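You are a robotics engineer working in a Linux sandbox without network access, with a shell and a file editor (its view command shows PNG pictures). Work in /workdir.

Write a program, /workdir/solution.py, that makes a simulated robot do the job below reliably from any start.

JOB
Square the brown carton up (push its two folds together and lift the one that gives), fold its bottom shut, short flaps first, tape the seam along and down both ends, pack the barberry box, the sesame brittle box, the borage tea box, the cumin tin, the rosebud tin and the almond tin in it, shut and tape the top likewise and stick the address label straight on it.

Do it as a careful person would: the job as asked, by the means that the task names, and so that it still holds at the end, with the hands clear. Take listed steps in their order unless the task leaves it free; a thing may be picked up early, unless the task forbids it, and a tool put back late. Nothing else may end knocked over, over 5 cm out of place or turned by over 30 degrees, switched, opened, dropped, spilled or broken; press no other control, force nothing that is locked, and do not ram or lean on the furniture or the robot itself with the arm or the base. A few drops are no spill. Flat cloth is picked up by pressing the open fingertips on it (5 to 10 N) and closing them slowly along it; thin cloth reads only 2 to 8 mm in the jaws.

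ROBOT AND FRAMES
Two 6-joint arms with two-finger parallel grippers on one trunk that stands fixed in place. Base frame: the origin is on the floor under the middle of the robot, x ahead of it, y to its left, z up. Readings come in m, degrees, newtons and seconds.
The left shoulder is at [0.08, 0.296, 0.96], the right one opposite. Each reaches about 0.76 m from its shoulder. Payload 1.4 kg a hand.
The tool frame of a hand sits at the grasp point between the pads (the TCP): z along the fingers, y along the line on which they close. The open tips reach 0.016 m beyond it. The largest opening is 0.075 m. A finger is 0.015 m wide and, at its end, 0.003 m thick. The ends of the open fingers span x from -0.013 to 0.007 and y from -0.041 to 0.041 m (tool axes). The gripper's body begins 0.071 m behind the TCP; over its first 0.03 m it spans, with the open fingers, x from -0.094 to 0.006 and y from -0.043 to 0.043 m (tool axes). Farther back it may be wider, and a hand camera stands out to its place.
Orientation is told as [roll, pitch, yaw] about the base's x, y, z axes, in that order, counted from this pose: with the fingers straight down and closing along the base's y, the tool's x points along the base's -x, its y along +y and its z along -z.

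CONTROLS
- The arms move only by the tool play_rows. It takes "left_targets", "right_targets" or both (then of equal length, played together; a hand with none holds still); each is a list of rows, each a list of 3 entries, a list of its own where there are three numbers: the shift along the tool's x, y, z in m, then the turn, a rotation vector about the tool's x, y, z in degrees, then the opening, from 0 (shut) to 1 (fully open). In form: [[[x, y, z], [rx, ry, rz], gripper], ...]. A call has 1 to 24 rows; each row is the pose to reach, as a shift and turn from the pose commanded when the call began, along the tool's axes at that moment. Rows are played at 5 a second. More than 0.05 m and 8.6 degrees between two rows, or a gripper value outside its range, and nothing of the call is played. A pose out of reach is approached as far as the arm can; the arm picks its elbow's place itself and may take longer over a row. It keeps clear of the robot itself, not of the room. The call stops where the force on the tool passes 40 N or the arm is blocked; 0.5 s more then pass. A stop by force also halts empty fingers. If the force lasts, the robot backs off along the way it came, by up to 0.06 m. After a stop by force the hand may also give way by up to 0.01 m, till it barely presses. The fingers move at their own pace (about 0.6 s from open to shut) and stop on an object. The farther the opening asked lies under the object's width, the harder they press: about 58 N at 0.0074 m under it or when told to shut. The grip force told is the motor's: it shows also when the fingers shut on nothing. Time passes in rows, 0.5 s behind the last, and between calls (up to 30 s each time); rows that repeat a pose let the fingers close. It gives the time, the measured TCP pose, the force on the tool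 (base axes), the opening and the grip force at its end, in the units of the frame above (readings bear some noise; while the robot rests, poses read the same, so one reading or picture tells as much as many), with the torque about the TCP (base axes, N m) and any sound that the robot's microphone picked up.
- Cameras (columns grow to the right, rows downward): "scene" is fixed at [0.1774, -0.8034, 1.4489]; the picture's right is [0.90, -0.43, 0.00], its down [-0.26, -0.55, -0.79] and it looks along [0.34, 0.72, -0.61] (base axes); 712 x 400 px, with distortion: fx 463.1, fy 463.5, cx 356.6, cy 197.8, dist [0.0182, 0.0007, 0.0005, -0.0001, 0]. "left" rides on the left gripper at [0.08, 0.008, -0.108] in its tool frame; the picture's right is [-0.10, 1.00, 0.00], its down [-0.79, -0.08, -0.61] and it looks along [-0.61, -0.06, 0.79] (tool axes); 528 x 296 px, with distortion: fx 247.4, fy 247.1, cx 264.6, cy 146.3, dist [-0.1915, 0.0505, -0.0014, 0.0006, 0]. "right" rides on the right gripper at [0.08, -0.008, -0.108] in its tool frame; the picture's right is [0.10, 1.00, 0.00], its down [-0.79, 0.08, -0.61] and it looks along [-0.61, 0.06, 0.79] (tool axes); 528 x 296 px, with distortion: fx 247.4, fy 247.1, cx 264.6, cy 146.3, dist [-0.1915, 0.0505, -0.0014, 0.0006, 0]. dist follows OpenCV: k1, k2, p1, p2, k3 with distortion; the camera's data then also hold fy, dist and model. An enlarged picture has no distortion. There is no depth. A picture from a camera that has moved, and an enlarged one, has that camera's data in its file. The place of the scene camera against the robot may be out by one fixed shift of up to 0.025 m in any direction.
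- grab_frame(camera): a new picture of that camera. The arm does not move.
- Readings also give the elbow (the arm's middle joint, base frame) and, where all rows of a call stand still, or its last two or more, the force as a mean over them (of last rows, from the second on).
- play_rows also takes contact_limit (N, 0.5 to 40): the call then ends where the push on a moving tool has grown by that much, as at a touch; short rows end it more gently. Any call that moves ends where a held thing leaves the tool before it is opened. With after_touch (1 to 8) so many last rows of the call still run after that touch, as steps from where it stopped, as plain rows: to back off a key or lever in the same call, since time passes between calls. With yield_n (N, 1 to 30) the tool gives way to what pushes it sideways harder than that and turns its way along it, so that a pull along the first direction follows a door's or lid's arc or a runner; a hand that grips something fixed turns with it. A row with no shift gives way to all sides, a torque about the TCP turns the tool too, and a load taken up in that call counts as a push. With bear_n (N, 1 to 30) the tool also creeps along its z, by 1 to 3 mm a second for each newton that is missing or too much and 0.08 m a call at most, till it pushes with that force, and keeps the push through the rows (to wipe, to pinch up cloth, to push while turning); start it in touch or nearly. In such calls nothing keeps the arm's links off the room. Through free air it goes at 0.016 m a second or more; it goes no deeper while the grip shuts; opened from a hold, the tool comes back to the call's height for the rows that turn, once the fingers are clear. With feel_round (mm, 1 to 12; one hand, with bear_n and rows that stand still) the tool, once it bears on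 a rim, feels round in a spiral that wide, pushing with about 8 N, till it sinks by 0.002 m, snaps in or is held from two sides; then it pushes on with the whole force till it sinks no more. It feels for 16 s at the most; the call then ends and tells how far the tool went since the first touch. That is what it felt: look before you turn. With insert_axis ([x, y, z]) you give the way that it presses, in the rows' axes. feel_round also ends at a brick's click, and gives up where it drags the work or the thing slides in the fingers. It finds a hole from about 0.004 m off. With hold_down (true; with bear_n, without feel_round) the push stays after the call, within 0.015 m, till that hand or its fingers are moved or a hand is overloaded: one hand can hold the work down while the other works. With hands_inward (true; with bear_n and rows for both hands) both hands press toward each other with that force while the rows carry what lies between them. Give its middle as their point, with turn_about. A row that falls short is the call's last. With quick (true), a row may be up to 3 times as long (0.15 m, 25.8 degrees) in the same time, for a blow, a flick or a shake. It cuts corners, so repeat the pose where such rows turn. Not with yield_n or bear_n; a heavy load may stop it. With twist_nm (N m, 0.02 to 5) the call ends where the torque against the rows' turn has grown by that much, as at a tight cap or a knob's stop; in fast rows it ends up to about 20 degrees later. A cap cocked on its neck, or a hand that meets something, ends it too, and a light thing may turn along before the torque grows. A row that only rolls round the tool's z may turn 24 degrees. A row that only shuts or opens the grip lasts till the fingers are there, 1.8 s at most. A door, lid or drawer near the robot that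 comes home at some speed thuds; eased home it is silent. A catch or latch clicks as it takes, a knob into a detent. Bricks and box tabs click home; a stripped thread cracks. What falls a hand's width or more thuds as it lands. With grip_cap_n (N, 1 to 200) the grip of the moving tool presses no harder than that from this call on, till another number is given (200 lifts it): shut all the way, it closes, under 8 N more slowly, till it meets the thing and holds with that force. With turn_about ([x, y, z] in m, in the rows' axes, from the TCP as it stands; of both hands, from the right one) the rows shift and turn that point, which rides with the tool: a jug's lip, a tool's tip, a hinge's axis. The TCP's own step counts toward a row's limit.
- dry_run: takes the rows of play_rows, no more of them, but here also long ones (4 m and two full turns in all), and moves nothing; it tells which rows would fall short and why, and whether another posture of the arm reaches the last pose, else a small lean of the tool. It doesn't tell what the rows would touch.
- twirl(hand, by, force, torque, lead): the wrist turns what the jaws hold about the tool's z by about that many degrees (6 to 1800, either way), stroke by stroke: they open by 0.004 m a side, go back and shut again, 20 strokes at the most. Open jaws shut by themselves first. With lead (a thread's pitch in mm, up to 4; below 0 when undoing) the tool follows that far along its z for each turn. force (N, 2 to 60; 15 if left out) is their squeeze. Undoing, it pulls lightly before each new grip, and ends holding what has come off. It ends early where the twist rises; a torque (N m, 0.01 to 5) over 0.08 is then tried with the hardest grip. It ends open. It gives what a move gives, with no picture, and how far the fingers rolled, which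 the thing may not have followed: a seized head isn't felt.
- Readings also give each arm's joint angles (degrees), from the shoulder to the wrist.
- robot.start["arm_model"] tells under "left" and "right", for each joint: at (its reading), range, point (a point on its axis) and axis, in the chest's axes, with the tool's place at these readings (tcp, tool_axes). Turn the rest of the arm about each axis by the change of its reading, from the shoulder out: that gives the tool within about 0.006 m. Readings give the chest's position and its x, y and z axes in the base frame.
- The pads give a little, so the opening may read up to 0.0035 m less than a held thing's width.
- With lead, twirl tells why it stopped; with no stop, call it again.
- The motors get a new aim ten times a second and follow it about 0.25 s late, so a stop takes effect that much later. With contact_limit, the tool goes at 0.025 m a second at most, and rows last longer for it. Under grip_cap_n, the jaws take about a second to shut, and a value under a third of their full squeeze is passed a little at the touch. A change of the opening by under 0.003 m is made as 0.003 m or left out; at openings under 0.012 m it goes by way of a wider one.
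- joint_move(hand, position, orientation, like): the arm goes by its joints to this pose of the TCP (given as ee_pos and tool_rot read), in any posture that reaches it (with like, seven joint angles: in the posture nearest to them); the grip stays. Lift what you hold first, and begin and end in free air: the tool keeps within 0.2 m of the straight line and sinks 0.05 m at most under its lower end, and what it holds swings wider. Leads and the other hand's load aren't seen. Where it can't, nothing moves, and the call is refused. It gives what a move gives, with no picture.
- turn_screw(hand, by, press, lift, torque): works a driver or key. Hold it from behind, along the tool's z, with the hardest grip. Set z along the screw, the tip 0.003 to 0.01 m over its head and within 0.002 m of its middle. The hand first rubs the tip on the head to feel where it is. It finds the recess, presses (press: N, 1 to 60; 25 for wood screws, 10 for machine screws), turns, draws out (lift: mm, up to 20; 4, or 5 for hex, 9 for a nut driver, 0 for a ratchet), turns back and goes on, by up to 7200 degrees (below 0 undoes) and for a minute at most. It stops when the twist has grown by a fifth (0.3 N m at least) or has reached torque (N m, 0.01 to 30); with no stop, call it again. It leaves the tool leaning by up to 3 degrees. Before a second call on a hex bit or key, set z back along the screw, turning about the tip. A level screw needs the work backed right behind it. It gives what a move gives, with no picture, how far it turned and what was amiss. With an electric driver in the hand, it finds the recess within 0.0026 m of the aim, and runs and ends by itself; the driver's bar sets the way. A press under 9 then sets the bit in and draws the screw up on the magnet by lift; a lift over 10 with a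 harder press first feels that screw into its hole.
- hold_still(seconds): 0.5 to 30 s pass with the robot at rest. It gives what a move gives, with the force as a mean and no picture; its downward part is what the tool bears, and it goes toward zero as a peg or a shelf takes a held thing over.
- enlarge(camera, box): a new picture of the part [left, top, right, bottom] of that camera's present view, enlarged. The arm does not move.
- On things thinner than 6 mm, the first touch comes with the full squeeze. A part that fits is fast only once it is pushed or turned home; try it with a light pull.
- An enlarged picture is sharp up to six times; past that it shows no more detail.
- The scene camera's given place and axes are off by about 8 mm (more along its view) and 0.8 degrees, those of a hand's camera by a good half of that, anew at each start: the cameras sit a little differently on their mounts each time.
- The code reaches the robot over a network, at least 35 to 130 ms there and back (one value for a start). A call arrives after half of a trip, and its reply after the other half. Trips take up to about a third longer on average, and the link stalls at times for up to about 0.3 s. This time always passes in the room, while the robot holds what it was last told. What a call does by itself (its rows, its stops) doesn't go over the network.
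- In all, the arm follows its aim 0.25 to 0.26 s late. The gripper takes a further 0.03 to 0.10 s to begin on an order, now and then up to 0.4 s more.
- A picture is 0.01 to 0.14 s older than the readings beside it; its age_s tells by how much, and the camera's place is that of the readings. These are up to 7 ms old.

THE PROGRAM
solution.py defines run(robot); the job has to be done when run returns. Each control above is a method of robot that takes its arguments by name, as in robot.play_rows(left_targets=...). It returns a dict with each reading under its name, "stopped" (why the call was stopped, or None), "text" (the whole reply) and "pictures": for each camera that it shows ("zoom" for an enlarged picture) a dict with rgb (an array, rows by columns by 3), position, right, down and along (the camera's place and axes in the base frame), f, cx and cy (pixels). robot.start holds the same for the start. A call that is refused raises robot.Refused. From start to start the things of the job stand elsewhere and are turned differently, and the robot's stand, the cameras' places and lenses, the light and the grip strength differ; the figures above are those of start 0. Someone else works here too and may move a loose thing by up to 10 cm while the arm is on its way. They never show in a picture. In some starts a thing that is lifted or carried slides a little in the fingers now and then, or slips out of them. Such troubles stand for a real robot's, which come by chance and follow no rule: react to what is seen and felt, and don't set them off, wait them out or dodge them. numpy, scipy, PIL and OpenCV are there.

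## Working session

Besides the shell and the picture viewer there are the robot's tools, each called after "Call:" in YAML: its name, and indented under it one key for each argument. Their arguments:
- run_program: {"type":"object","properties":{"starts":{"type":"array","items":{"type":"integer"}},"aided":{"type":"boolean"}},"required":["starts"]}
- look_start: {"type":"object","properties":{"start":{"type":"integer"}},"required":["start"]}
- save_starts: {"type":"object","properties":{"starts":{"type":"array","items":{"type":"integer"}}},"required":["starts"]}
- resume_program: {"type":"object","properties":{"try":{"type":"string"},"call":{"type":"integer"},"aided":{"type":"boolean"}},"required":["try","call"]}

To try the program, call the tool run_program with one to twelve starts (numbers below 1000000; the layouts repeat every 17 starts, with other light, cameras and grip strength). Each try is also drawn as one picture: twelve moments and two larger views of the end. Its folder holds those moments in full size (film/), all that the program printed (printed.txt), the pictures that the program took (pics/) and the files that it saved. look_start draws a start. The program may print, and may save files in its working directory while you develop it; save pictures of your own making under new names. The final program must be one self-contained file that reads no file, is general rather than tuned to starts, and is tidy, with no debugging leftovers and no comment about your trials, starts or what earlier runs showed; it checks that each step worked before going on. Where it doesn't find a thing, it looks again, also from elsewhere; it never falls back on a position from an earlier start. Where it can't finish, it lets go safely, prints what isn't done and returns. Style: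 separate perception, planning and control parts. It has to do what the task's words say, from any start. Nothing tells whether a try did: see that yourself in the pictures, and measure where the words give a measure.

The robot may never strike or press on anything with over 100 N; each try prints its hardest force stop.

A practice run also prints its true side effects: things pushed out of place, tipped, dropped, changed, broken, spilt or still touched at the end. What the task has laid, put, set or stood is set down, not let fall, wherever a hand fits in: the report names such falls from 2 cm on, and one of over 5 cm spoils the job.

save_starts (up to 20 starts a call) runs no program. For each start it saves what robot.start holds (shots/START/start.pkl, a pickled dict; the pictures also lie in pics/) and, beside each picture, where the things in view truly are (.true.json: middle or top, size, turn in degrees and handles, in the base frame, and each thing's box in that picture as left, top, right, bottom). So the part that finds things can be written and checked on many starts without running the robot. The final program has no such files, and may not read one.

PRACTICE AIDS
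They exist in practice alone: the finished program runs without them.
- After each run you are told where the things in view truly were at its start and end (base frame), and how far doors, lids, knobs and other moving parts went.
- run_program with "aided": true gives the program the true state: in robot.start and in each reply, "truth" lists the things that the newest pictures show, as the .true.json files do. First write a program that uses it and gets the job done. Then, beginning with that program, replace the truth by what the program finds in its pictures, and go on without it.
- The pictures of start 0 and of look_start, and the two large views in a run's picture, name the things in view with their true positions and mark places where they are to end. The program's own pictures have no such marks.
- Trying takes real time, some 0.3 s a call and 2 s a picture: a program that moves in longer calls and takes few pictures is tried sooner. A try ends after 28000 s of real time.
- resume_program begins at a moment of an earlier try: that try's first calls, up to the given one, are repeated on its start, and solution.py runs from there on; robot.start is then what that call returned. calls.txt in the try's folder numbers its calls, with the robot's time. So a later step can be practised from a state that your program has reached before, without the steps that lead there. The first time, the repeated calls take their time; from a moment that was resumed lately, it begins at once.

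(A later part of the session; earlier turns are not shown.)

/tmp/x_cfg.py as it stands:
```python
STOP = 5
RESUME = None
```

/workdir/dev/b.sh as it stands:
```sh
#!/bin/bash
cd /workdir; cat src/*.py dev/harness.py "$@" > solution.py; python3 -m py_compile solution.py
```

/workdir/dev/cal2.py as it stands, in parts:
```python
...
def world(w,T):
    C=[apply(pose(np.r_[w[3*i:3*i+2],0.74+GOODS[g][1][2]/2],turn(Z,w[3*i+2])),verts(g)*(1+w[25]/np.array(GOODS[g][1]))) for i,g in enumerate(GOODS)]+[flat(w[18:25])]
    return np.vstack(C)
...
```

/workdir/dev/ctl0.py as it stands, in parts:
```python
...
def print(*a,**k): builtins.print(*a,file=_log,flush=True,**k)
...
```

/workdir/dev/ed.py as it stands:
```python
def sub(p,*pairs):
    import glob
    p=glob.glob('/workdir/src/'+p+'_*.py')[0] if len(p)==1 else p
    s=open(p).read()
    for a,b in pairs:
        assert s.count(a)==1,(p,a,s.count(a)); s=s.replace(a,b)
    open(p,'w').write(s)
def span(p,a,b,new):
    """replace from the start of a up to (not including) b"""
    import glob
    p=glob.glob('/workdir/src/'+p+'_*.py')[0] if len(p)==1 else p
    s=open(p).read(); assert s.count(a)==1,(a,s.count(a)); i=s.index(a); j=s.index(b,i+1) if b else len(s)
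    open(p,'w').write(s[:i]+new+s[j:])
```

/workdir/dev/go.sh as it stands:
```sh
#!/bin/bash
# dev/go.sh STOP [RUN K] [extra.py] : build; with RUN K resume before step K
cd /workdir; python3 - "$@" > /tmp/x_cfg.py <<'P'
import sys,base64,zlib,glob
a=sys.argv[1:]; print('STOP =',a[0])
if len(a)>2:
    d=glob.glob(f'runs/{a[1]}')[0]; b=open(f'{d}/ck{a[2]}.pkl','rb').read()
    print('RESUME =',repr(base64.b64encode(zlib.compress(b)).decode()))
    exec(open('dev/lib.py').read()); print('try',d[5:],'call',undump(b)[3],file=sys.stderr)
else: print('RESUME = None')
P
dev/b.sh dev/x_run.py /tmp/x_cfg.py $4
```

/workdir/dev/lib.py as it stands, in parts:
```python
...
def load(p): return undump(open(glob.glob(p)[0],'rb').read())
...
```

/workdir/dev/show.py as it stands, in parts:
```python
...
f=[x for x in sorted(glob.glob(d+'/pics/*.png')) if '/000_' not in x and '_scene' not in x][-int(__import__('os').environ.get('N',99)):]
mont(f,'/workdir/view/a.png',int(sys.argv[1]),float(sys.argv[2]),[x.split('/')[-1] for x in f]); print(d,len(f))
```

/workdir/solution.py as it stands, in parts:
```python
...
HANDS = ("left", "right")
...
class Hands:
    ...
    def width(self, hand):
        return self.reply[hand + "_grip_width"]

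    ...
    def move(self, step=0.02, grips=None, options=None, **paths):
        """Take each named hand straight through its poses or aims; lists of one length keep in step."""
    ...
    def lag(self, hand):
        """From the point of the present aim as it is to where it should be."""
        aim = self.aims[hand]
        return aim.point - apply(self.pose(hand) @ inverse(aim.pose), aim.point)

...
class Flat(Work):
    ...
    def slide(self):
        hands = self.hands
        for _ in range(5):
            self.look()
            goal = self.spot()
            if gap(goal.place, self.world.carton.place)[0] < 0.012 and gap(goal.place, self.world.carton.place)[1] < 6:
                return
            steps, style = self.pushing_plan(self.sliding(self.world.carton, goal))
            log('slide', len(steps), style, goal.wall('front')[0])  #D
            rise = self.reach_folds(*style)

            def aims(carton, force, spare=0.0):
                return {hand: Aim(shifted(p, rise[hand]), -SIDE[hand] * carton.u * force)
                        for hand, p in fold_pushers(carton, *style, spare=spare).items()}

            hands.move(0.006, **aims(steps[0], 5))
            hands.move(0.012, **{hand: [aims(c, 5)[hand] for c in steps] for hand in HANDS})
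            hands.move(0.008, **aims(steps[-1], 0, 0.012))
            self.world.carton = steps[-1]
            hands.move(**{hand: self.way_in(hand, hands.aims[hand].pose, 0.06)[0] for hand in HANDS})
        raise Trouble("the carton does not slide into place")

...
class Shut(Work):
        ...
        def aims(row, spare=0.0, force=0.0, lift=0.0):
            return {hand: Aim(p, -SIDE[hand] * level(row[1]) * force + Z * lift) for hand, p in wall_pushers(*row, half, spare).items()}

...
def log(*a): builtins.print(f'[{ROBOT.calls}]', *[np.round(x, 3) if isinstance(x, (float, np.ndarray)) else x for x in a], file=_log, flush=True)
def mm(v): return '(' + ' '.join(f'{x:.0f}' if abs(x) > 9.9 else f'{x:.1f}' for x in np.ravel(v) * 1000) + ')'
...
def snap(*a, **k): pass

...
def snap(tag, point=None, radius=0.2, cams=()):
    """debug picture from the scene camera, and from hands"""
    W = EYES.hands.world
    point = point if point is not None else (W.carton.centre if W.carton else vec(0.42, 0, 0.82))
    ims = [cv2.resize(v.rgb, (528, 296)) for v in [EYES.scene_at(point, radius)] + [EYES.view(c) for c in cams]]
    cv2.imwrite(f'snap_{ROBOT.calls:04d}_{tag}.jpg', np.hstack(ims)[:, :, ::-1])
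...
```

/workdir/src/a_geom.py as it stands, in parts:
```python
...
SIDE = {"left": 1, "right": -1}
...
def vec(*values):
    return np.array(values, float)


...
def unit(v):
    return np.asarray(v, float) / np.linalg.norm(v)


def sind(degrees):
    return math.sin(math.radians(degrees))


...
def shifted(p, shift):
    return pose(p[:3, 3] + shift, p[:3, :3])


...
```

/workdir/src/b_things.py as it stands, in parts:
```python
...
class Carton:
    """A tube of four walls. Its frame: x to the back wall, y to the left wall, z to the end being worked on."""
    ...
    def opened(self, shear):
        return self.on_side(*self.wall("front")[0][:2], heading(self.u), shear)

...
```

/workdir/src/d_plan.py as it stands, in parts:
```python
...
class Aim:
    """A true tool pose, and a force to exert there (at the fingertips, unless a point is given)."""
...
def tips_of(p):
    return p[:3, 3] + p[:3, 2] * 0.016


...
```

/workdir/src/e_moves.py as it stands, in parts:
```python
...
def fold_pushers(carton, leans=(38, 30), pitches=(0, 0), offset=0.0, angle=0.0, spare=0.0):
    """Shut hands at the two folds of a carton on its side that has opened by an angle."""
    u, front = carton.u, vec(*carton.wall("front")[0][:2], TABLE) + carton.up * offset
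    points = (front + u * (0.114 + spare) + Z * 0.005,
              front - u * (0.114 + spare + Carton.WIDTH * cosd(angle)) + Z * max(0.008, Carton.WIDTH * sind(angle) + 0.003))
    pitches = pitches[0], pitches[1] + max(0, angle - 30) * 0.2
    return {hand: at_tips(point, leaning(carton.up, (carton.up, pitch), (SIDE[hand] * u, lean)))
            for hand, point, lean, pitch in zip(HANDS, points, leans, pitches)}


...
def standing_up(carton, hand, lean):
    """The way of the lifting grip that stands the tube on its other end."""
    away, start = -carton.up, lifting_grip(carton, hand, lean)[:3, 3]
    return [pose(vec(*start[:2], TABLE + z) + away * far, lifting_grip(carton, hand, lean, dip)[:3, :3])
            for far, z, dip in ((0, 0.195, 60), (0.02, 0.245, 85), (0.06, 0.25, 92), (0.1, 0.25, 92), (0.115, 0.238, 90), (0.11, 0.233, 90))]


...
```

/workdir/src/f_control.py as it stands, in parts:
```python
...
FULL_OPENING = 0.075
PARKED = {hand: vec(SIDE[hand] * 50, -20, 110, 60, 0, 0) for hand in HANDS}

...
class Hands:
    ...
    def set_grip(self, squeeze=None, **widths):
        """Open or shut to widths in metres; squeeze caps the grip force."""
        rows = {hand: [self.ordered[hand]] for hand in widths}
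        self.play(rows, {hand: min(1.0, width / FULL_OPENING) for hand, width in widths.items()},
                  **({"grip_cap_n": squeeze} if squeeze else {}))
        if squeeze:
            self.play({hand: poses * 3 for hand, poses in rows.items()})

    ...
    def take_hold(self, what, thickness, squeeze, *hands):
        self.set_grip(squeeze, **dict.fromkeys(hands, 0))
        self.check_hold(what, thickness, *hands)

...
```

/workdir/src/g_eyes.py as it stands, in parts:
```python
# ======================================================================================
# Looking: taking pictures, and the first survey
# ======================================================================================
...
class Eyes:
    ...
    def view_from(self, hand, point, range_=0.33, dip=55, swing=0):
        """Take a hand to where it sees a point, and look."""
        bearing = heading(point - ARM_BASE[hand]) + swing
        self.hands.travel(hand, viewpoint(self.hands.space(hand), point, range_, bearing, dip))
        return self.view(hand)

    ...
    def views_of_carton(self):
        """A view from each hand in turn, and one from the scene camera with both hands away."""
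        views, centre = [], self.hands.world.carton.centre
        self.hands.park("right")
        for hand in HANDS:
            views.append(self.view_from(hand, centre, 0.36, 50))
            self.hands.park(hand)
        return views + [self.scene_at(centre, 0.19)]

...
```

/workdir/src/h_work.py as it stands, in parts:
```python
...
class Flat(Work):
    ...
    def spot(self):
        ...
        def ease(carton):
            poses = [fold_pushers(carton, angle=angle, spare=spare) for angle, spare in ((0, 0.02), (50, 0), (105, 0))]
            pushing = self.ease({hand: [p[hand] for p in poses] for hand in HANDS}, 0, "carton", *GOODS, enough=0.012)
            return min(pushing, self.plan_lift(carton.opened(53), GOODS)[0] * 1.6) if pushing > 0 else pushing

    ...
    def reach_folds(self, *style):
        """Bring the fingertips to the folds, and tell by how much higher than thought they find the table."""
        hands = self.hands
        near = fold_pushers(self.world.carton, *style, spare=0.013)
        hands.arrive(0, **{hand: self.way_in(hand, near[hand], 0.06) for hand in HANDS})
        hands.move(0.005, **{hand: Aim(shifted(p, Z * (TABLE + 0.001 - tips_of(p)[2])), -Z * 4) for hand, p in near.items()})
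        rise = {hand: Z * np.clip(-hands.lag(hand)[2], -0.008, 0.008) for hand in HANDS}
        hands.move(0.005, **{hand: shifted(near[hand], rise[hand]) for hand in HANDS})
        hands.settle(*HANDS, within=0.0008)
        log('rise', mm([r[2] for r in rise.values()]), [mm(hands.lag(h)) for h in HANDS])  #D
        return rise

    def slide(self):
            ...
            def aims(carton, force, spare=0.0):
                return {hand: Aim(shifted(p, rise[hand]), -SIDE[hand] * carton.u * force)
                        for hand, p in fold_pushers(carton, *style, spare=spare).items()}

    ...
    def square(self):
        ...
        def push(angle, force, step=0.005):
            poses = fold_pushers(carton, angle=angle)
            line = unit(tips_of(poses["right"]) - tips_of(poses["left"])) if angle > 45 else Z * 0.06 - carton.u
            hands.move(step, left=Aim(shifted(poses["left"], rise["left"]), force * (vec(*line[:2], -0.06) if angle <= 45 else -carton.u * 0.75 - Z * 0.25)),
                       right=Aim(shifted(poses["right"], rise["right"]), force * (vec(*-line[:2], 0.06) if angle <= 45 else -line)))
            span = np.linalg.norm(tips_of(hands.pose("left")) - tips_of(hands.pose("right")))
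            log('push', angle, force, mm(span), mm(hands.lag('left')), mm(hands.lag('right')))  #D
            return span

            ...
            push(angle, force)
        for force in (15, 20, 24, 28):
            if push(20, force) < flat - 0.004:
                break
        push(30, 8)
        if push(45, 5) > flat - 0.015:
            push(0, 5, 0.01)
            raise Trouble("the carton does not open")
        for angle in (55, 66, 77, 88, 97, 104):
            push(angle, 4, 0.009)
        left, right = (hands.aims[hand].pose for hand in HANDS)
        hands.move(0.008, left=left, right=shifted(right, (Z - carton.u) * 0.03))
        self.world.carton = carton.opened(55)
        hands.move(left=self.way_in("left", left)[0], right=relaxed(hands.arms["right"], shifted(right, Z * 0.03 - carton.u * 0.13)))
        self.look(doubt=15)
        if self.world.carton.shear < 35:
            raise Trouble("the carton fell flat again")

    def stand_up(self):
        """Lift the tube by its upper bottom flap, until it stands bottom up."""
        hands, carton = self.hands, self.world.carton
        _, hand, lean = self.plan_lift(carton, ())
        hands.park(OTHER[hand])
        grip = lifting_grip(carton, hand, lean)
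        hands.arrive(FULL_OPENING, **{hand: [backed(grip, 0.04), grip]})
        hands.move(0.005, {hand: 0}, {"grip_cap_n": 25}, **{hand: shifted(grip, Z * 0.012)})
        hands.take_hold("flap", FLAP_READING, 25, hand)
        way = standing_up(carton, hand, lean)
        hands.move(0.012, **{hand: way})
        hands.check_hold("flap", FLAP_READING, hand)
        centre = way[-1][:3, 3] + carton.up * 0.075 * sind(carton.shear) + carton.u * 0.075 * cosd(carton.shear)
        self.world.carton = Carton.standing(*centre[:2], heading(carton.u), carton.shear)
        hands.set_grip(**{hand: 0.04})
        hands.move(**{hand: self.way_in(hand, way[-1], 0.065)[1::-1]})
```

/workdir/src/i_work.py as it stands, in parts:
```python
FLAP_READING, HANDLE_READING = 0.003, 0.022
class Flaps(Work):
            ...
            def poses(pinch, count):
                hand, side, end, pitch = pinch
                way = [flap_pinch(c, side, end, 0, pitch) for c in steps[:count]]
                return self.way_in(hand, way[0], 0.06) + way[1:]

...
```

```bash
cd /workdir; python3 - <<'E'
exec(open('dev/ed.py').read())
sub('h',("""            hands.move(0.006, **aims(steps[0], 5))
""","""            hands.move(0.006, **aims(steps[0], 5))
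            log('clamped', [mm(hands.lag(h)) for h in HANDS]); snap('clamped', cams=HANDS)  #D
"""),("""            hands.move(0.008, **aims(steps[-1], 0, 0.012))
""","""            log('slid', [mm(hands.lag(h)) for h in HANDS]); snap('slid', cams=HANDS); 1/0  #D
            hands.move(0.008, **aims(steps[-1], 0, 0.012))
"""))
E
dev/go.sh 5 065_start13 3; grep -n "def square" -A40 dev/c*.py dev/s*.py 2>/dev/null | head -5; sed -n '/^def run/,$p' runs/011*/solution.py | head -60
```

```text
def run(robot):
    A=Arms(robot); C=vec(0.398,0.084,0.74); v=X; u=Y
    P=lambda a,b,z: C+u*a+v*b+Z*z
    RL=tool_axes(-Z*cosd(38)-u*sind(38),-v); RR=tool_axes(-Z*cosd(30)+u*sind(30),-v)
    zl,zr=-0.001,0.002
    for hl,hr in((0.004,0.007),):
        TL,TR=tip(P(0.118,0,zl+hl),RL),tip(P(-0.270,0,zr+hr),RR)
        A.move(left=TL,right=TR,step=0.005); A.fix('left',TL); A.fix('right',TR)
        A.move(left=shifted(A.cmd['left'],-u*0.014),right=shifted(A.cmd['right'],u*0.018),step=0.003)
        ML,MR=A.meas('left'),A.meas('right'); A.state(f'{hl} {hr}',HANDS)
        A.move(left=loaded('left',ML,-u*6),right=loaded('right',MR,u*6),step=0.005)
        MR=shifted(MR,Z*0.018)
        for F in (6,10,14,18,22,26,30,33):
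            A.move(left=loaded('left',ML,-u*F-Z*0.06*F),right=loaded('right',MR,u*F+Z*0.06*F),step=0.005)
            A.state(F,HANDS)
            if F==10: zoomat(A,'right',A.meas('right')[:3,3]+A.meas('right')[:3,2]*0.016,50); zoomat(A,'left',A.meas('left')[:3,3]+A.meas('left')[:3,2]*0.016,50); A.look('scene')
            if A.truth['brown carton right wall']['now']>6: break
        for a,F in((12,15),(20,10),(30,6),(45,4)):
            M=shifted(MR,Z*(0.15*sind(a)-0.005-0.018)+u*0.15*(1-cosd(a)))
            A.move(left=loaded('left',ML,-u*F-Z*0.06*F),right=loaded('right',M,u*F+Z*0.06*F),step=0.005)
            A.state(a,HANDS)
        A.zoom(P(-0.07,0,0.06))try 065_start13 call 123
```

Call:
resume_program:
  try: "065_start13"
  call: 123
  aided: true

```text
start 13: the program ran to its end; ended at 245 s after 31 calls; force stops 0; side effects: none; picture: runs/066_start13/film.png
truly, at the start (base frame, m): brown carton middle [0.398, 0.084, 0.742], turned -90.0 degrees; barberry box middle [0.627, 0.404, 0.758], turned -34.0 degrees; brown carton inside top [0.353, 0.084, 0.818], turned -90.0 degrees; sesame brittle box middle [0.387, 0.292, 0.755], turned 38.0 degrees; borage tea box middle [0.587, 0.266, 0.76], turned -62.0 degrees; cumin tin middle [0.424, 0.397, 0.759], turned -56.0 degrees; rosebud tin middle [0.282, 0.316, 0.76], turned 137.0 degrees; almond tin middle [0.305, 0.409, 0.76], turned -60.0 degrees; address label middle [0.558, -0.449, 0.815], turned -81.0 degrees; brown carton back bottom flap middle [0.308, -0.065, 0.751], turned to 0.0 degrees (shut 90.0, open 0.0); brown carton right bottom flap middle [0.311, -0.1, 0.744], turned to -0.0 degrees (shut 90.0, open 0.0); brown carton front bottom flap middle [0.309,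 0.085, 0.742], turned to 0.0 degrees (shut 90.0, open 0.0); brown carton left bottom flap middle [0.313, 0.12, 0.748], turned to 0.0 degrees (shut 90.0, open 0.0); brown carton back wall middle [0.397, -0.066, 0.751], turned to 178.0 degrees (shut 90.0, open 0.0); brown carton right wall middle [0.396, -0.101, 0.744], turned to 2.0 degrees (shut 90.0, open 0.0); brown carton left wall middle [0.398, 0.119, 0.748], turned to 2.0 degrees (shut 90.0, open 0.0)
truly, at the end (base frame, m): brown carton middle [0.398, 0.084, 0.742], turned -90.0 degrees; barberry box middle [0.355, 0.523, 0.758], turned -54.0 degrees; brown carton inside top [0.353, 0.084, 0.818], turned -90.0 degrees; sesame brittle box middle [0.504, 0.5, 0.755], turned 114.0 degrees; borage tea box middle [0.587, 0.266, 0.76], turned -62.0 degrees; cumin tin middle [0.424, 0.397, 0.759], turned -56.0 degrees; rosebud tin middle [0.282, 0.316, 0.76], turned 137.0 degrees; almond tin middle [0.305, 0.409, 0.76], turned -60.0 degrees; address label middle [0.558, -0.449, 0.815], turned -81.0 degrees; brown carton left wall middle [0.398, 0.119, 0.748], turned to 2.0 degrees (shut 90.0, open 0.0); brown carton right wall middle [0.396, -0.101, 0.744], turned to 2.0 degrees (shut 90.0, open 0.0); brown carton left top flap middle [0.483, 0.119, 0.748], turned to 0.0 degrees (shut 90.0, open 0.0); brown carton right top flap middle [0.481, -0.102, 0.744], turned to -0.0 degrees (shut 90.0, open 0.0); brown carton back wall middle [0.397, -0.066, 0.751], turned to 178.0 degrees (shut 90.0, open 0.0); brown carton front top flap middle [0.487, 0.083, 0.742], turned to 0.0 degrees (shut 90.0, open 0.0); brown carton back top flap middle [0.485, -0.066, 0.751], turned to 0.0 degrees (shut 90.0, open 0.0)
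truly, parts that move: brown carton back bottom flap turns from 90 (shut) to 0 (open) degrees: 0 at the start, 0 to 0 on the way, 0 at the end; brown carton right bottom flap turns from 90 (shut) to 0 (open) degrees: -0 at the start, -0 to -0 on the way, -0 at the end; brown carton front bottom flap turns from 90 (shut) to 0 (open) degrees: 0 at the start, 0 to 0 on the way, 0 at the end; brown carton left bottom flap turns from 90 (shut) to 0 (open) degrees: 0 at the start, 0 to 0 on the way, 0 at the end; brown carton back wall turns from 90 (shut) to 0 (open) degrees: 178 at the start, 178 to 178 on the way, 178 at the end; brown carton right wall turns from 90 (shut) to 0 (open) degrees: 2 at the start, 2 to 2 on the way, 2 at the end; brown carton left wall turns from 90 (shut) to 0 (open) degrees: 2 at the start, 2 to 2 on the way, 2 at the end; brown carton left top flap turns from 90 (shut) to 0 (open) degrees: 0 at the start, 0 to 0 on the way, 0 at the end
```

```bash
cd /workdir; cat > dev/v.py <<'E'
# dev/v.py RUN [pattern] [scale]: stack the run's snaps -> view/a.png
import sys,glob,cv2,numpy as np,os
a=sys.argv[1:]+[None]*3; fs=sorted(f for p in (a[1] or 'snap_*').split(',') for f in glob.glob(f'/workdir/runs/{a[0]}/{p}'+'.jpg'*('.' not in p))); k=float(a[2] or 1)
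ims=[]
for f in fs:
    im=cv2.resize(cv2.imread(f),None,fx=k,fy=k,interpolation=cv2.INTER_AREA); cv2.putText(im,f.split('start')[1][:-4].replace('snap_',''),(3,14),0,.5,(0,255,255),1); ims.append(im)
W=1600; rows=[[]]
for im in ims:
    if rows[-1] and sum(i.shape[1] for i in rows[-1])+im.shape[1]>W: rows.append([])
    rows[-1].append(im)
W=max(sum(i.shape[1] for i in r) for r in rows); out=[]
for r in rows:
    c=np.zeros((max(i.shape[0] for i in r),W,3),np.uint8); x=0
    for i in r: c[:i.shape[0],x:x+i.shape[1]]=i; x+=i.shape[1]
    out.append(c)
cv2.imwrite('/workdir/view/a.png',np.vstack(out)); print(len(fs),'pictures')
E
cut -c1-170 runs/066_start13/log.txt; python3 dev/v.py '066*' 'snap_*[dp]'
```

```text
[123] == 3 square the carton t=200
[132] FIT (407 83) [89.5  1.6] moved (0.3 -0.1) n360 s0.99 err (9.3 -1.3 0.0) -0.5d
[132] slide 7 ((38, 38), (0, 0), 0) [0.445 0.08  0.742]
[143] rise (-0.5 0.2) ['(0.1 0.3 0.2)', '(-0.4 -0.6 -0.1)']
[144] clamped ['(4.1 17 -7.6)', '(4.6 -16 -8.2)']
[148] slid ['(1.2 18 -11)', '(2.5 -19 -13)']
[151] FAIL 3 ZeroDivisionError('division by zero') square:1997>slide:1989
2 pictures
```

View /workdir/view/a.png

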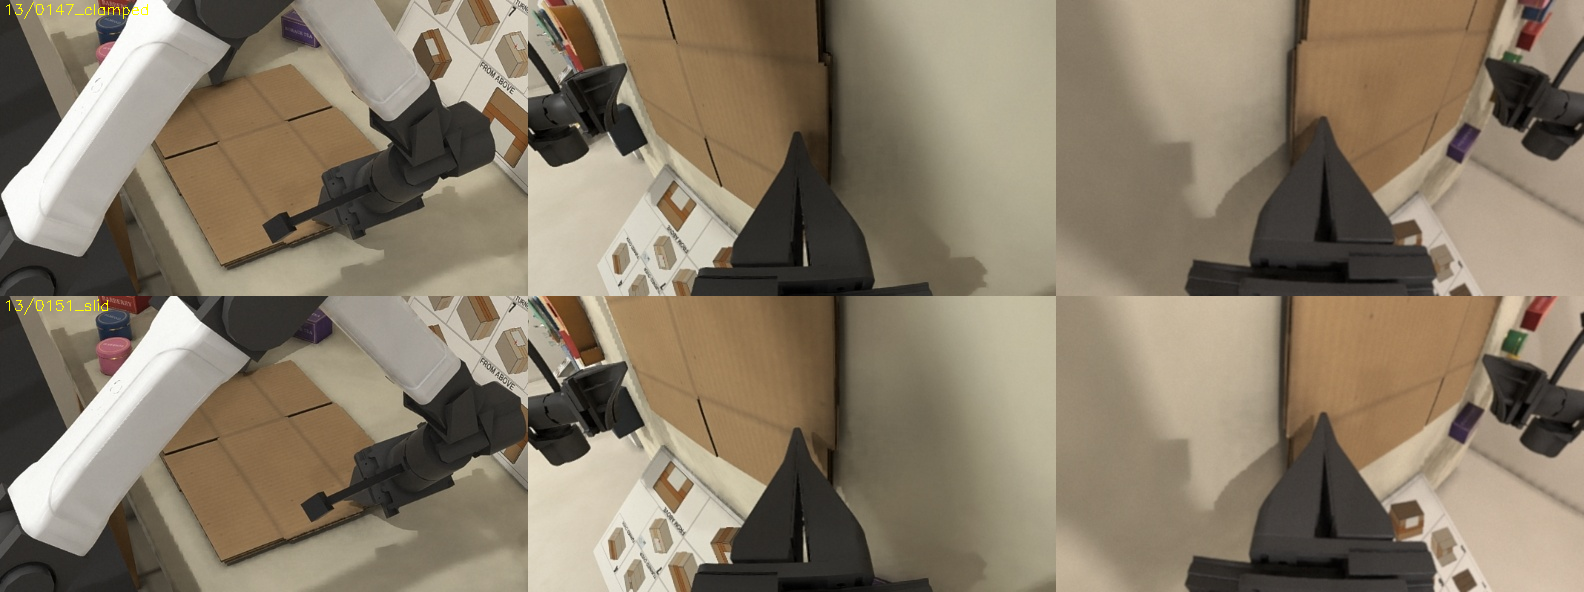

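```bash
cd /workdir; python3 - <<'E'
exec(open('dev/ed.py').read())
sub('h',("; snap('clamped', cams=HANDS)",""),("; snap('slid', cams=HANDS); 1/0",""),
("""        log('rise', mm([r[2] for r in rise.values()]), [mm(hands.lag(h)) for h in HANDS])  #D
""","""        touching = fold_pushers(self.world.carton, *style, spare=-0.004)
        hands.move(0.003, **{hand: shifted(touching[hand], rise[hand]) for hand in HANDS})
        log('rise', mm([r[2] for r in rise.values()]), [mm(hands.lag(h)) for h in HANDS])  #D
"""),
("""Bring the fingertips to the folds, and""","""Bring the fingertips against the folds, and"""),
("return {hand: Aim(shifted(p, rise[hand]), -SIDE[hand] * carton.u * force)","return {hand: Aim(shifted(p, rise[hand] - Z * 0.001), -SIDE[hand] * carton.u * force)"))
span('h',"            line = unit(tips_of(poses[\"right\"])","            span = np.linalg.norm(",'''            line = unit(tips_of(poses["right"]) - tips_of(poses["left"]))
            ways = (-carton.u - Z * 0.06, carton.u + Z * 0.06) if angle <= 45 else (-carton.u * 0.75 - Z * 0.25, -line)
            hands.move(step, **{hand: Aim(shifted(poses[hand], rise[hand]), way * force) for hand, way in zip(HANDS, ways)})
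''')
E
dev/go.sh 5 065_start13 3
```

```text
try 065_start13 call 123
```

Call:
resume_program:
  try: "065_start13"
  call: 123
  aided: true

```text
start 13: the program ran to its end; ended at 412 s after 120 calls; force stops 0; side effects: none; picture: runs/067_start13/film.png
truly, at the start (base frame, m): brown carton middle [0.398, 0.084, 0.742], turned -90.0 degrees; barberry box middle [0.627, 0.404, 0.758], turned -34.0 degrees; brown carton inside top [0.353, 0.084, 0.818], turned -90.0 degrees; sesame brittle box middle [0.387, 0.292, 0.755], turned 38.0 degrees; borage tea box middle [0.587, 0.266, 0.76], turned -62.0 degrees; cumin tin middle [0.424, 0.397, 0.759], turned -56.0 degrees; rosebud tin middle [0.282, 0.316, 0.76], turned 137.0 degrees; almond tin middle [0.305, 0.409, 0.76], turned -60.0 degrees; address label middle [0.558, -0.449, 0.815], turned -81.0 degrees; brown carton back bottom flap middle [0.308, -0.065, 0.751], turned to 0.0 degrees (shut 90.0, open 0.0); brown carton right bottom flap middle [0.311, -0.1, 0.744], turned to -0.0 degrees (shut 90.0, open 0.0); brown carton front bottom flap middle [0.309, 0.085, 0.742], turned to 0.0 degrees (shut 90.0, open 0.0); brown carton left bottom flap middle [0.313, 0.12, 0.748], turned to 0.0 degrees (shut 90.0, open 0.0); brown carton back wall middle [0.397, -0.066, 0.751], turned to 178.0 degrees (shut 90.0, open 0.0); brown carton right wall middle [0.396, -0.101, 0.744], turned to 2.0 degrees (shut 90.0, open 0.0); brown carton left wall middle [0.398, 0.119, 0.748], turned to 2.0 degrees (shut 90.0, open 0.0)
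truly, at the end (base frame, m): brown carton middle [0.398, 0.106, 0.742], turned -91.0 degrees; barberry box middle [0.355, 0.523, 0.758], turned -54.0 degrees; brown carton inside top [0.354, 0.107, 0.818], turned -91.0 degrees; sesame brittle box middle [0.504, 0.5, 0.755], turned 114.0 degrees; borage tea box middle [0.587, 0.266, 0.76], turned -62.0 degrees; cumin tin middle [0.424, 0.397, 0.759], turned -56.0 degrees; rosebud tin middle [0.282, 0.316, 0.76], turned 137.0 degrees; almond tin middle [0.305, 0.409, 0.76], turned -60.0 degrees; address label middle [0.558, -0.449, 0.815], turned -81.0 degrees; brown carton left wall middle [0.399, 0.141, 0.748], turned to 2.0 degrees (shut 90.0, open 0.0); brown carton left top flap middle [0.484, 0.139, 0.748], turned to 0.0 degrees (shut 90.0, open 0.0); brown carton right top flap middle [0.479, -0.081, 0.744], turned to -0.0 degrees (shut 90.0, open 0.0); brown carton right wall middle [0.394, -0.08, 0.744], turned to 2.0 degrees (shut 90.0, open 0.0); brown carton front top flap middle [0.487, 0.104, 0.742], turned to 0.0 degrees (shut 90.0, open 0.0); brown carton back wall middle [0.395, -0.044, 0.751], turned to 178.0 degrees (shut 90.0, open 0.0); brown carton back top flap middle [0.484, -0.046, 0.751], turned to 0.0 degrees (shut 90.0, open 0.0)
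truly, parts that move: brown carton back bottom flap turns from 90 (shut) to 0 (open) degrees: 0 at the start, 0 to 0 on the way, 0 at the end; brown carton right bottom flap turns from 90 (shut) to 0 (open) degrees: -0 at the start, -0 to -0 on the way, -0 at the end; brown carton front bottom flap turns from 90 (shut) to 0 (open) degrees: 0 at the start, 0 to 0 on the way, 0 at the end; brown carton left bottom flap turns from 90 (shut) to 0 (open) degrees: 0 at the start, 0 to 0 on the way, 0 at the end; brown carton back wall turns from 90 (shut) to 0 (open) degrees: 178 at the start, 178 to 178 on the way, 178 at the end; brown carton right wall turns from 90 (shut) to 0 (open) degrees: 2 at the start, 2 to 2 on the way, 2 at the end; brown carton left wall turns from 90 (shut) to 0 (open) degrees: 2 at the start, 2 to 2 on the way, 2 at the end; brown carton left top flap turns from 90 (shut) to 0 (open) degrees: 0 at the start, 0 to 0 on the way, 0 at the end
```

```bash
cd /workdir; cat > dev/l.sh <<'E'
#!/bin/bash
cd /workdir; d=${1:-$(ls runs | tail -1)}; for f in runs/$d*/log.txt; do [ -n "$1" ] && echo "--- $f"; grep -Ev "${V:-^$}" $f | tail -${N:-80} | cut -c1-${C:-180}; done
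E
chmod +x dev/l.sh; dev/l.sh
```

```text
[123] == 3 square the carton t=200
[132] FIT (407 83) [89.5  1.6] moved (0.1 -0.2) n357 s0.99 
[132] slide 7 ((38, 38), (0, 0), 0) [0.445 0.08  0.742]
[143] rise (-0.4 0.0) ['(0.9 -2.0 0.4)', '(0.8 1.4 0.4)']
[144] clamped ['(1.9 14 -8.5)', '(2.1 -15 -8.6)']
[145] slid ['(1.7 16 -12)', '(2.1 -19 -13)']
[155] FIT (407 88) [89.3  1.6] moved (-38 8.2) n348 s1.00 
[155] slide 7 ((38, 38), (0, 0), 0) [0.445 0.08  0.742]
[166] rise (-0.7 0.2) ['(0.1 -2.0 -1.2)', '(-0.6 0.9 -1.2)']
[167] clamped ['(2.2 15 -8.4)', '(1.5 -14 -9.3)']
[168] slid ['(1.0 15 -11)', '(2.2 -20 -13)']
[178] FIT (407 90) [89.3  1.6] moved (-38 9.7) n353 s1.00 
[178] slide 7 ((38, 38), (0, 0), 0) [0.445 0.08  0.742]
[188] rise (-0.3 0.0) ['(1.8 -1.3 0.1)', '(0.9 1.8 -1.0)']
[189] clamped ['(2.6 16 -9.9)', '(4.0 -13 -7.0)']
[190] slid ['(2.5 18 -12)', '(3.8 -20 -11)']
[200] FIT (408 95) [89.   1.6] moved (-37 15) n350 s0.99 
[200] slide 7 ((38, 38), (0, 0), 0) [0.445 0.1   0.742]
[212] rise (-0.4 0.1) ['(0.0 -1.9 -0.5)', '(-0.0 0.7 -0.5)']
[213] clamped ['(1.1 15 -9.4)', '(3.1 -15 -8.1)']
[214] slid ['(-0.3 18 -11)', '(0.8 -17 -14)']
[224] FIT (408 100) [88.9  1.5] moved (-37 -0.0) n337 s1.00 
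[224] slide 7 ((38, 38), (0, 0), 0) [0.445 0.1   0.742]
[236] rise (-0.4 0.3) ['(1.2 -1.3 -0.5)', '(-0.7 0.9 -1.1)']
[237] clamped ['(2.2 15 -9.4)', '(2.4 -16 -7.7)']
[238] slid ['(1.9 18 -11)', '(2.1 -20 -14)']
[240] FAIL 3 Trouble('the carton does not slide into place') square:1999>slide:1995
```

```bash
cd /workdir; python3 - <<'E'
exec(open('dev/ed.py').read())
sub('e',("(0.114 + spare) + Z * 0.005,","(0.114 + spare) + Z * 0.0022,"),("Z * max(0.008, Carton.WIDTH * sind(angle) + 0.003))","Z * max(0.0065, Carton.WIDTH * sind(angle) + 0.002))"))
sub('h',("Aim(shifted(p, rise[hand] - Z * 0.001), -SIDE[hand] * carton.u * force)","Aim(shifted(p, rise[hand] - Z * 0.001), -(SIDE[hand] * carton.u + Z * 0.2) * force)"))
E
dev/go.sh 5 065_start13 3
```

```text
try 065_start13 call 123
```

Call:
resume_program:
  try: "065_start13"
  call: 123

```text
start 13: the program ran to its end; ended at 349 s after 77 calls; force stops 0; side effects: pc carton back bottom is still touched; picture: runs/068_start13/film.png
truly, at the start (base frame, m): brown carton middle [0.398, 0.084, 0.742], turned -90.0 degrees; barberry box middle [0.627, 0.404, 0.758], turned -34.0 degrees; brown carton inside top [0.353, 0.084, 0.818], turned -90.0 degrees; sesame brittle box middle [0.387, 0.292, 0.755], turned 38.0 degrees; borage tea box middle [0.587, 0.266, 0.76], turned -62.0 degrees; cumin tin middle [0.424, 0.397, 0.759], turned -56.0 degrees; rosebud tin middle [0.282, 0.316, 0.76], turned 137.0 degrees; almond tin middle [0.305, 0.409, 0.76], turned -60.0 degrees; address label middle [0.558, -0.449, 0.815], turned -81.0 degrees; brown carton back bottom flap middle [0.308, -0.065, 0.751], turned to 0.0 degrees (shut 90.0, open 0.0); brown carton right bottom flap middle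 [0.311, -0.1, 0.744], turned to -0.0 degrees (shut 90.0, open 0.0); brown carton front bottom flap middle [0.309, 0.085, 0.742], turned to 0.0 degrees (shut 90.0, open 0.0); brown carton left bottom flap middle [0.313, 0.12, 0.748], turned to 0.0 degrees (shut 90.0, open 0.0); brown carton back wall middle [0.397, -0.066, 0.751], turned to 178.0 degrees (shut 90.0, open 0.0); brown carton right wall middle [0.396, -0.101, 0.744], turned to 2.0 degrees (shut 90.0, open 0.0); brown carton left wall middle [0.398, 0.119, 0.748], turned to 2.0 degrees (shut 90.0, open 0.0)
truly, at the end (base frame, m): brown carton middle [0.427, 0.109, 0.77], turned -94.0 degrees; borage tea box middle [0.587, 0.266, 0.76], turned -62.0 degrees; address label middle [0.558, -0.449, 0.815], turned -81.0 degrees; brown carton back bottom flap middle [0.348, -0.025, 0.856], turned to -11.0 degrees (shut 90.0, open 0.0); brown carton right bottom flap middle [0.338, -0.065, 0.818], turned to -0.0 degrees (shut 90.0, open 0.0); brown carton back wall middle [0.431, -0.031, 0.827], turned to 158.3 degrees (shut 90.0, open 0.0); brown carton right wall middle [0.42, -0.072, 0.797], turned to 21.7 degrees (shut 90.0, open 0.0); brown carton front bottom flap middle [0.341, 0.115, 0.793], turned to 0.7 degrees (shut 90.0, open 0.0); brown carton back top flap middle [0.517, -0.037, 0.805], turned to 0.0 degrees (shut 90.0, open 0.0); brown carton left bottom flap middle [0.355, 0.155, 0.822], turned to 0.0 degrees (shut 90.0, open 0.0); brown carton right top flap middle [0.503, -0.077, 0.776], turned to 0.7 degrees (shut 90.0, open 0.0); brown carton left wall middle [0.437, 0.149, 0.8], turned to 21.7 degrees (shut 90.0, open 0.0); brown carton left top flap middle [0.52, 0.144, 0.78], turned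 to -1.0 degrees (shut 90.0, open 0.0); red tape gun middle [0.311, -0.549, 0.769], turned 36.0 degrees; carton leaflet middle [0.754, -0.06, 0.873], turned -94.0 degrees
truly, parts that move: brown carton back bottom flap turns from 90 (shut) to 0 (open) degrees: 0 at the start, -13 to 0 on the way, -11 at the end; brown carton right bottom flap turns from 90 (shut) to 0 (open) degrees: -0 at the start, -0 to -0 on the way, -0 at the end; brown carton front bottom flap turns from 90 (shut) to 0 (open) degrees: 0 at the start, 0 to 0.8 on the way, 0.7 at the end; brown carton left bottom flap turns from 90 (shut) to 0 (open) degrees: 0 at the start, 0 to 0 on the way, 0 at the end; brown carton back wall turns from 90 (shut) to 0 (open) degrees: 178 at the start, 74.3 to 178 on the way, 158.3 at the end; brown carton right wall turns from 90 (shut) to 0 (open) degrees: 2 at the start, 2 to 105.7 on the way, 21.7 at the end; brown carton left wall turns from 90 (shut) to 0 (open) degrees: 2 at the start, 2 to 105.7 on the way, 21.7 at the end; brown carton left top flap turns from 90 (shut) to 0 (open) degrees: 0 at the start, -1 to 0.9 on the way, -1 at the end
```

```bash
cd /workdir; N=40 dev/l.sh
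```

```text
[123] == 3 square the carton t=200
[132] FIT (407 83) [89.5  1.6] moved (0.3 -0.1) n358 s0.99 
[132] slide 7 ((38, 38), (0, 0), 0) [0.445 0.08  0.742]
[143] rise (-0.7 -0.2) ['(1.3 -1.3 0.8)', '(0.3 1.4 -1.0)']
[144] clamped ['(0.3 3.3 -1.3)', '(0.1 -2.3 -2.6)']
[145] slid ['(0.4 1.9 -1.1)', '(0.8 -3.8 -2.6)']
[155] FIT (445 81) [90.2  1.6] moved (0.2 1.2) n350 s0.99 
[165] rise (-0.4 0.1) ['(3.2 -0.8 2.0)', '(0.8 1.9 -1.8)']
[166] push 0 6 (373) (2.8 3.2 1.6) (2.2 -2.2 -2.0)
[167] push 8 6 (373) (3.0 3.2 1.7) (1.7 -1.3 -0.6)
[168] push 8 12 (371) (1.9 3.8 1.5) (2.6 -2.6 -3.6)
[169] push 9 17 (370) (4.3 3.8 1.7) (2.3 -3.7 -5.5)
[170] push 13 18 (368) (4.8 4.2 1.8) (2.0 -4.5 -8.2)
[171] push 20 15 (365) (4.3 3.5 1.6) (1.0 -5.6 -8.7)
[172] push 30 8 (359) (3.2 3.1 2.1) (-0.1 -5.5 -5.9)
[173] push 45 5 (342) (2.8 3.1 1.8) (2.2 -8.4 -6.0)
[174] push 55 4 (334) (3.4 2.3 2.2) (3.8 -1.7 -0.1)
[175] push 66 4 (318) (3.2 2.4 2.1) (4.2 -1.8 -1.3)
[176] push 77 4 (296) (3.2 2.4 2.1) (3.3 -4.7 -3.0)
[177] push 88 4 (273) (3.2 2.3 2.1) (3.4 -7.0 -3.6)
[178] push 97 4 (254) (3.3 2.4 2.1) (5.5 -5.2 -3.3)
[179] push 104 4 (242) (3.2 2.3 2.1) (4.6 -1.0 -4.4)
[189] FIT (445 79) [87.8 45. ] moved (-0.1 -1.9) n301 s0.94 
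[189] == 4 stand the carton up t=320
[197] FAIL 4 Trouble('the flap is not in the fingers') stand_up:2040>take_hold:1518>check_hold:1522
```

```bash
cd /workdir; python3 dev/v.py '068*' 'snap_*,ov_018*'; python3 - <<'E'
exec(open('dev/lib.py').read())
H,E=load('runs/068*/fail.pkl'); print(H.width('left'),H.width('right'),H.lag('right'),H.lag('left'),H.aims['right'].pose, H.reply['right_grip_force'])
E
sed -n '/^def run/,$p' runs/018*/solution.py | head -40; grep -n "def flapgrip" -A8 runs/018*/solution.py
```

```text
2 pictures
0.0112 0.0 [-0.0007  0.      0.0018] [-0.0019  0.0019 -0.0008] [[-0.5454  0.7658  0.3406  0.2181]
 [ 0.6638  0.6428 -0.3824 -0.4974]
 [-0.5119  0.0175 -0.8589  1.0423]
 [ 0.      0.      0.      1.    ]] 44.2
def run(robot):
    A=Arms(robot); A.look('scene'); A.state('start',HANDS)
    c0=np.array(A.truth['brown carton']['centre']); u=level(A.truth['brown carton']['yaw']+180); v=np.cross(u,Z); c0[2]=0.742
    th=A.truth['brown carton right wall']['now']; edge=c0-u*0.15*cosd(th)+Z*(0.15*sind(th)+0.004)-v*0.125
    G=lambda e:flapgrip('right',u,e,30)
    R=G(28); g=edge+v*0.035-Z*0.012
    A.move(right=pose(g-v*0.04+Z*0.08,R),joint=True,grips={'right':1.0})
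    A.move(right=[pose(g-v*0.04+Z*0.012,R),pose(g-v*0.01,R),pose(g,R)],step=0.02); A.state('in',['right'])
    A.zoom(c0+Z*0.07,0.25)
    A.move(right=[pose(g,R)]*2+[pose(g+Z*0.02,R)]*3,grips={'right':0.0},grip_cap_n=25); A.setgrip('right',0); A.state('grip',['right']); print(A.last['right_grip_width'],A.last['right_grip_force'])
    hinge=lambda p,e:pose(p,G(e))
    for p,e in((g+Z*0.08,60),(g+Z*0.13,85),(g+Z*0.135+v*0.05,92),(g+Z*0.135+v*0.1,92),(g+Z*0.12+v*0.14,90)):
        A.move(right=hinge(p,e),step=0.015,ang=5); A.state(e,['right'])
        if e in(85,90): A.zoom(c0+Z*0.12,0.25)
269:def flapgrip(hand,u,e,beta):
270-    v=np.cross(u,Z); s=-SG[hand]
271-    return tool_axes((v*cosd(e)-Z*sind(e))*cosd(beta)+s*u*sind(beta),-s*u)
272-def run(robot):
273-    A=Arms(robot); A.look('scene'); A.state('start',HANDS)
274-    c0=np.array(A.truth['brown carton']['centre']); u=level(A.truth['brown carton']['yaw']+180); v=np.cross(u,Z); c0[2]=0.742
275-    th=A.truth['brown carton right wall']['now']; edge=c0-u*0.15*cosd(th)+Z*(0.15*sind(th)+0.004)-v*0.125
276-    G=lambda e:flapgrip('right',u,e,30)
277-    R=G(28); g=edge+v*0.035-Z*0.012
```

View /workdir/view/a.png

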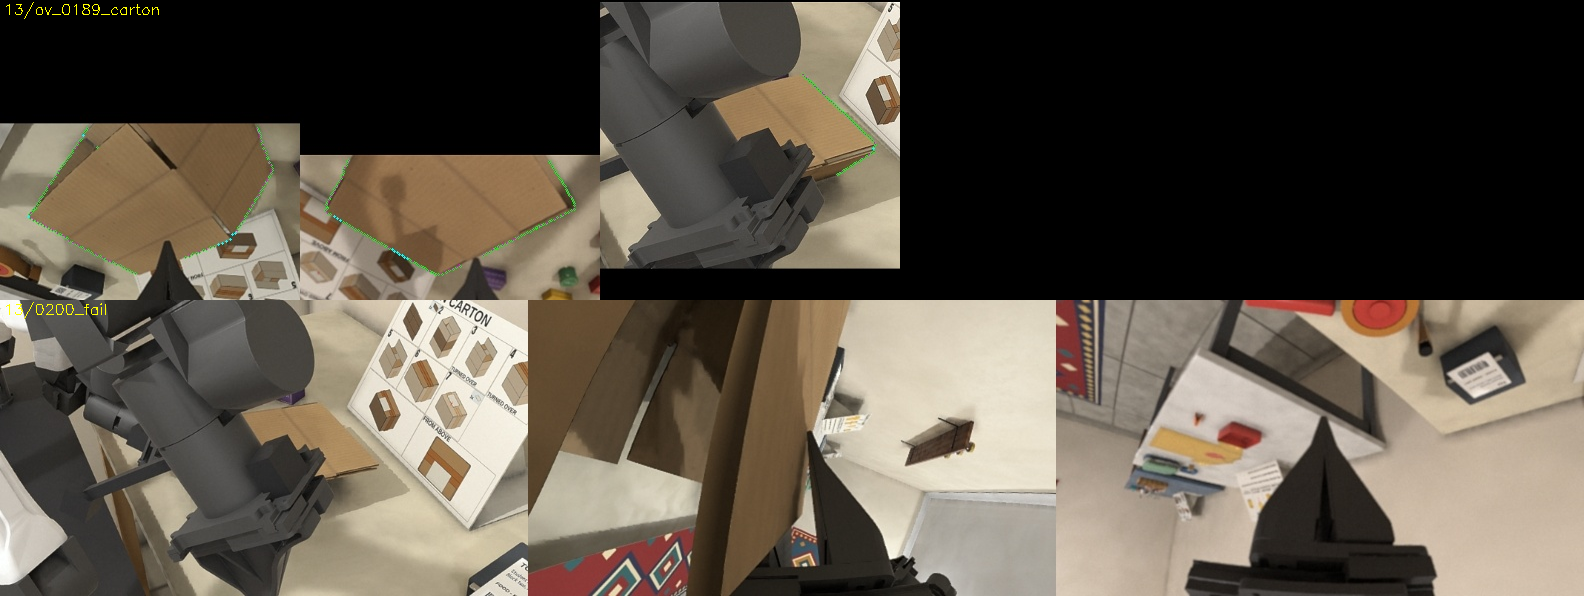

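```bash
cd /workdir; python3 - <<'E'
exec(open('dev/ed.py').read())
sub('f',("PARKED = {hand: vec(SIDE[hand] * 50, -20, 110, 60, 0, 0) for hand in HANDS}",'PARKED = {"left": vec(50, -20, 110, 60, 0, 0), "right": vec(-85, -20, 110, 60, 0, 0)}'))
sub('h',("for angle in (55, 66, 77, 88, 97, 104):","for angle in (55, 66, 77, 88, 97, 104, 110):"),("(50, 0), (105, 0))]","(50, 0), (110, 0))]"),
("""**{hand: shifted(grip, Z * 0.012)})
        hands.take_hold("flap", FLAP_READING, 25, hand)
        way = standing_up(carton, hand, lean)
""","""**{hand: shifted(grip, Z * 0.045)})
        way = standing_up(carton, hand, lean)
        snap('closing')  #D
        hands.move(**{hand: shifted(grip, Z * 0.06)})
        hands.take_hold("flap", FLAP_READING, 25, hand)
        snap('closed')  #D
"""),("hands.move(0.005, {hand: 0}","hands.move(0.007, {hand: 0}"),("carton.opened(55)","carton.opened(52)"),("carton.opened(53)","carton.opened(52)"),
("""        hands.set_grip(**{hand: 0.04})
""","""        snap('stood')  #D
        hands.set_grip(**{hand: 0.04})
"""))
sub('g',("self.view_from(hand, centre, 0.36, 50)","self.view_from(hand, centre, 0.4, 48)"))
E
dev/go.sh 8 065_start13 3
```

```text
try 065_start13 call 123
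```

Call:
resume_program:
  try: "065_start13"
  call: 123
  aided: true

```text
start 13: the program ran to its end; ended at 337 s after 72 calls; force stops 0; side effects: none; picture: runs/069_start13/film.png
truly, at the start (base frame, m): brown carton middle [0.398, 0.084, 0.742], turned -90.0 degrees; barberry box middle [0.627, 0.404, 0.758], turned -34.0 degrees; brown carton inside top [0.353, 0.084, 0.818], turned -90.0 degrees; sesame brittle box middle [0.387, 0.292, 0.755], turned 38.0 degrees; borage tea box middle [0.587, 0.266, 0.76], turned -62.0 degrees; cumin tin middle [0.424, 0.397, 0.759], turned -56.0 degrees; rosebud tin middle [0.282, 0.316, 0.76], turned 137.0 degrees; almond tin middle [0.305, 0.409, 0.76], turned -60.0 degrees; address label middle [0.558, -0.449, 0.815], turned -81.0 degrees; brown carton back bottom flap middle [0.308, -0.065, 0.751], turned to 0.0 degrees (shut 90.0, open 0.0); brown carton right bottom flap middle [0.311, -0.1, 0.744], turned to -0.0 degrees (shut 90.0, open 0.0); brown carton front bottom flap middle [0.309, 0.085, 0.742], turned to 0.0 degrees (shut 90.0, open 0.0); brown carton left bottom flap middle [0.313, 0.12, 0.748], turned to 0.0 degrees (shut 90.0, open 0.0); brown carton back wall middle [0.397, -0.066, 0.751], turned to 178.0 degrees (shut 90.0, open 0.0); brown carton right wall middle [0.396, -0.101, 0.744], turned to 2.0 degrees (shut 90.0, open 0.0); brown carton left wall middle [0.398, 0.119, 0.748], turned to 2.0 degrees (shut 90.0, open 0.0)
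truly, at the end (base frame, m): barberry box middle [0.355, 0.523, 0.758], turned -54.0 degrees; brown carton inside top [0.383, 0.059, 0.819], turned -88.0 degrees; sesame brittle box middle [0.504, 0.5, 0.755], turned 114.0 degrees; borage tea box middle [0.587, 0.266, 0.76], turned -62.0 degrees; cumin tin middle [0.424, 0.397, 0.759], turned -56.0 degrees; rosebud tin middle [0.282, 0.316, 0.76], turned 137.0 degrees; almond tin middle [0.305, 0.409, 0.76], turned -60.0 degrees; address label middle [0.558, -0.449, 0.815], turned -81.0 degrees; red tape gun middle [0.311, -0.549, 0.769], turned 36.0 degrees
truly, parts that move: brown carton back bottom flap turns from 90 (shut) to 0 (open) degrees: 0 at the start, 0 to 0 on the way, 0 at the end; brown carton right bottom flap turns from 90 (shut) to 0 (open) degrees: -0 at the start, -0 to -0 on the way, 0 at the end; brown carton front bottom flap turns from 90 (shut) to 0 (open) degrees: 0 at the start, 0 to 0 on the way, -0 at the end; brown carton left bottom flap turns from 90 (shut) to 0 (open) degrees: 0 at the start, 0 to 0 on the way, 0 at the end; brown carton back wall turns from 90 (shut) to 0 (open) degrees: 178 at the start, 178 to 178 on the way, 178 at the end; brown carton right wall turns from 90 (shut) to 0 (open) degrees: 2 at the start, 2 to 2 on the way, 2 at the end; brown carton left wall turns from 90 (shut) to 0 (open) degrees: 2 at the start, 2 to 2 on the way, 2 at the end; brown carton left top flap turns from 90 (shut) to 0 (open) degrees: 0 at the start, 0 to 0 on the way, 0 at the end
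```

```bash
cd /workdir; V=push N=60 dev/l.sh; python3 dev/v.py '069*' 'snap_*' .75
```

```text
[123] == 3 square the carton t=200
[131] FIT (407 83) [89.4  1.7] moved (-0.1 0.1) n572 s1.00 
[131] slide 7 ((38, 38), (0, 0), 0) [0.445 0.08  0.742]
[143] rise (-0.7 -0.1) ['(2.8 -1.3 1.8)', '(0.7 1.5 -1.1)']
[144] clamped ['(3.2 2.9 0.5)', '(0.7 -2.5 -2.4)']
[145] slid ['(8.1 0.9 0.4)', '(1.8 -5.0 -3.0)']
[155] FIT (439 82) [91.3  1.8] moved (-6.3 2.1) n549 s0.99 
[167] rise (-0.7 0.0) ['(0.4 -2.0 1.1)', '(-0.6 1.3 -2.0)']
[192] FAIL 3 Trouble('the carton is not as it should be') square:2028>look:1906>carton_on_side:1721>fit_carton:2487>fit_carton:1705
1 pictures
```

```bash
cd /workdir; grep push runs/069*/log.txt | cut -c1-100; python3 dev/v.py '069*' 'ov_019*,snap_*'
```

```text
[168] push 0 6 (337) (4.0 17 -4.5) (3.4 -24 -12)
[169] push 8 6 (336) (4.2 18 -5.1) (3.0 -23 -8.1)
[170] push 8 12 (291) (6.9 39 -17) (7.9 -49 -22)
[171] push 9 17 (256) (12 55 -24) (13 -67 -33)
[172] push 13 18 (249) (12 59 -27) (15 -70 -34)
[173] push 20 15 (260) (11 53 -23) (10 -62 -29)
[174] push 30 8 (301) (4.9 30 -12) (5.3 -37 -16)
[175] push 45 5 (314) (2.8 19 -6.8) (3.0 -21 -10)
[176] push 55 4 (316) (1.6 11 -3.6) (2.9 -13 -4.1)
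[177] push 66 4 (298) (1.4 11 -3.7) (4.2 -12 -1.5)
[178] push 77 4 (279) (1.4 11 -3.6) (5.9 -11 -0.1)
[179] push 88 4 (257) (1.4 11 -3.6) (7.6 -10 1.1)
[180] push 97 4 (240) (1.4 11 -3.6) (8.6 -10 -2.3)
[181] push 104 4 (226) (1.4 11 -3.6) (7.5 -9.7 -4.5)
[182] push 110 4 (211) (1.4 11 -3.6) (7.5 -9.5 -3.0)
2 pictures
```

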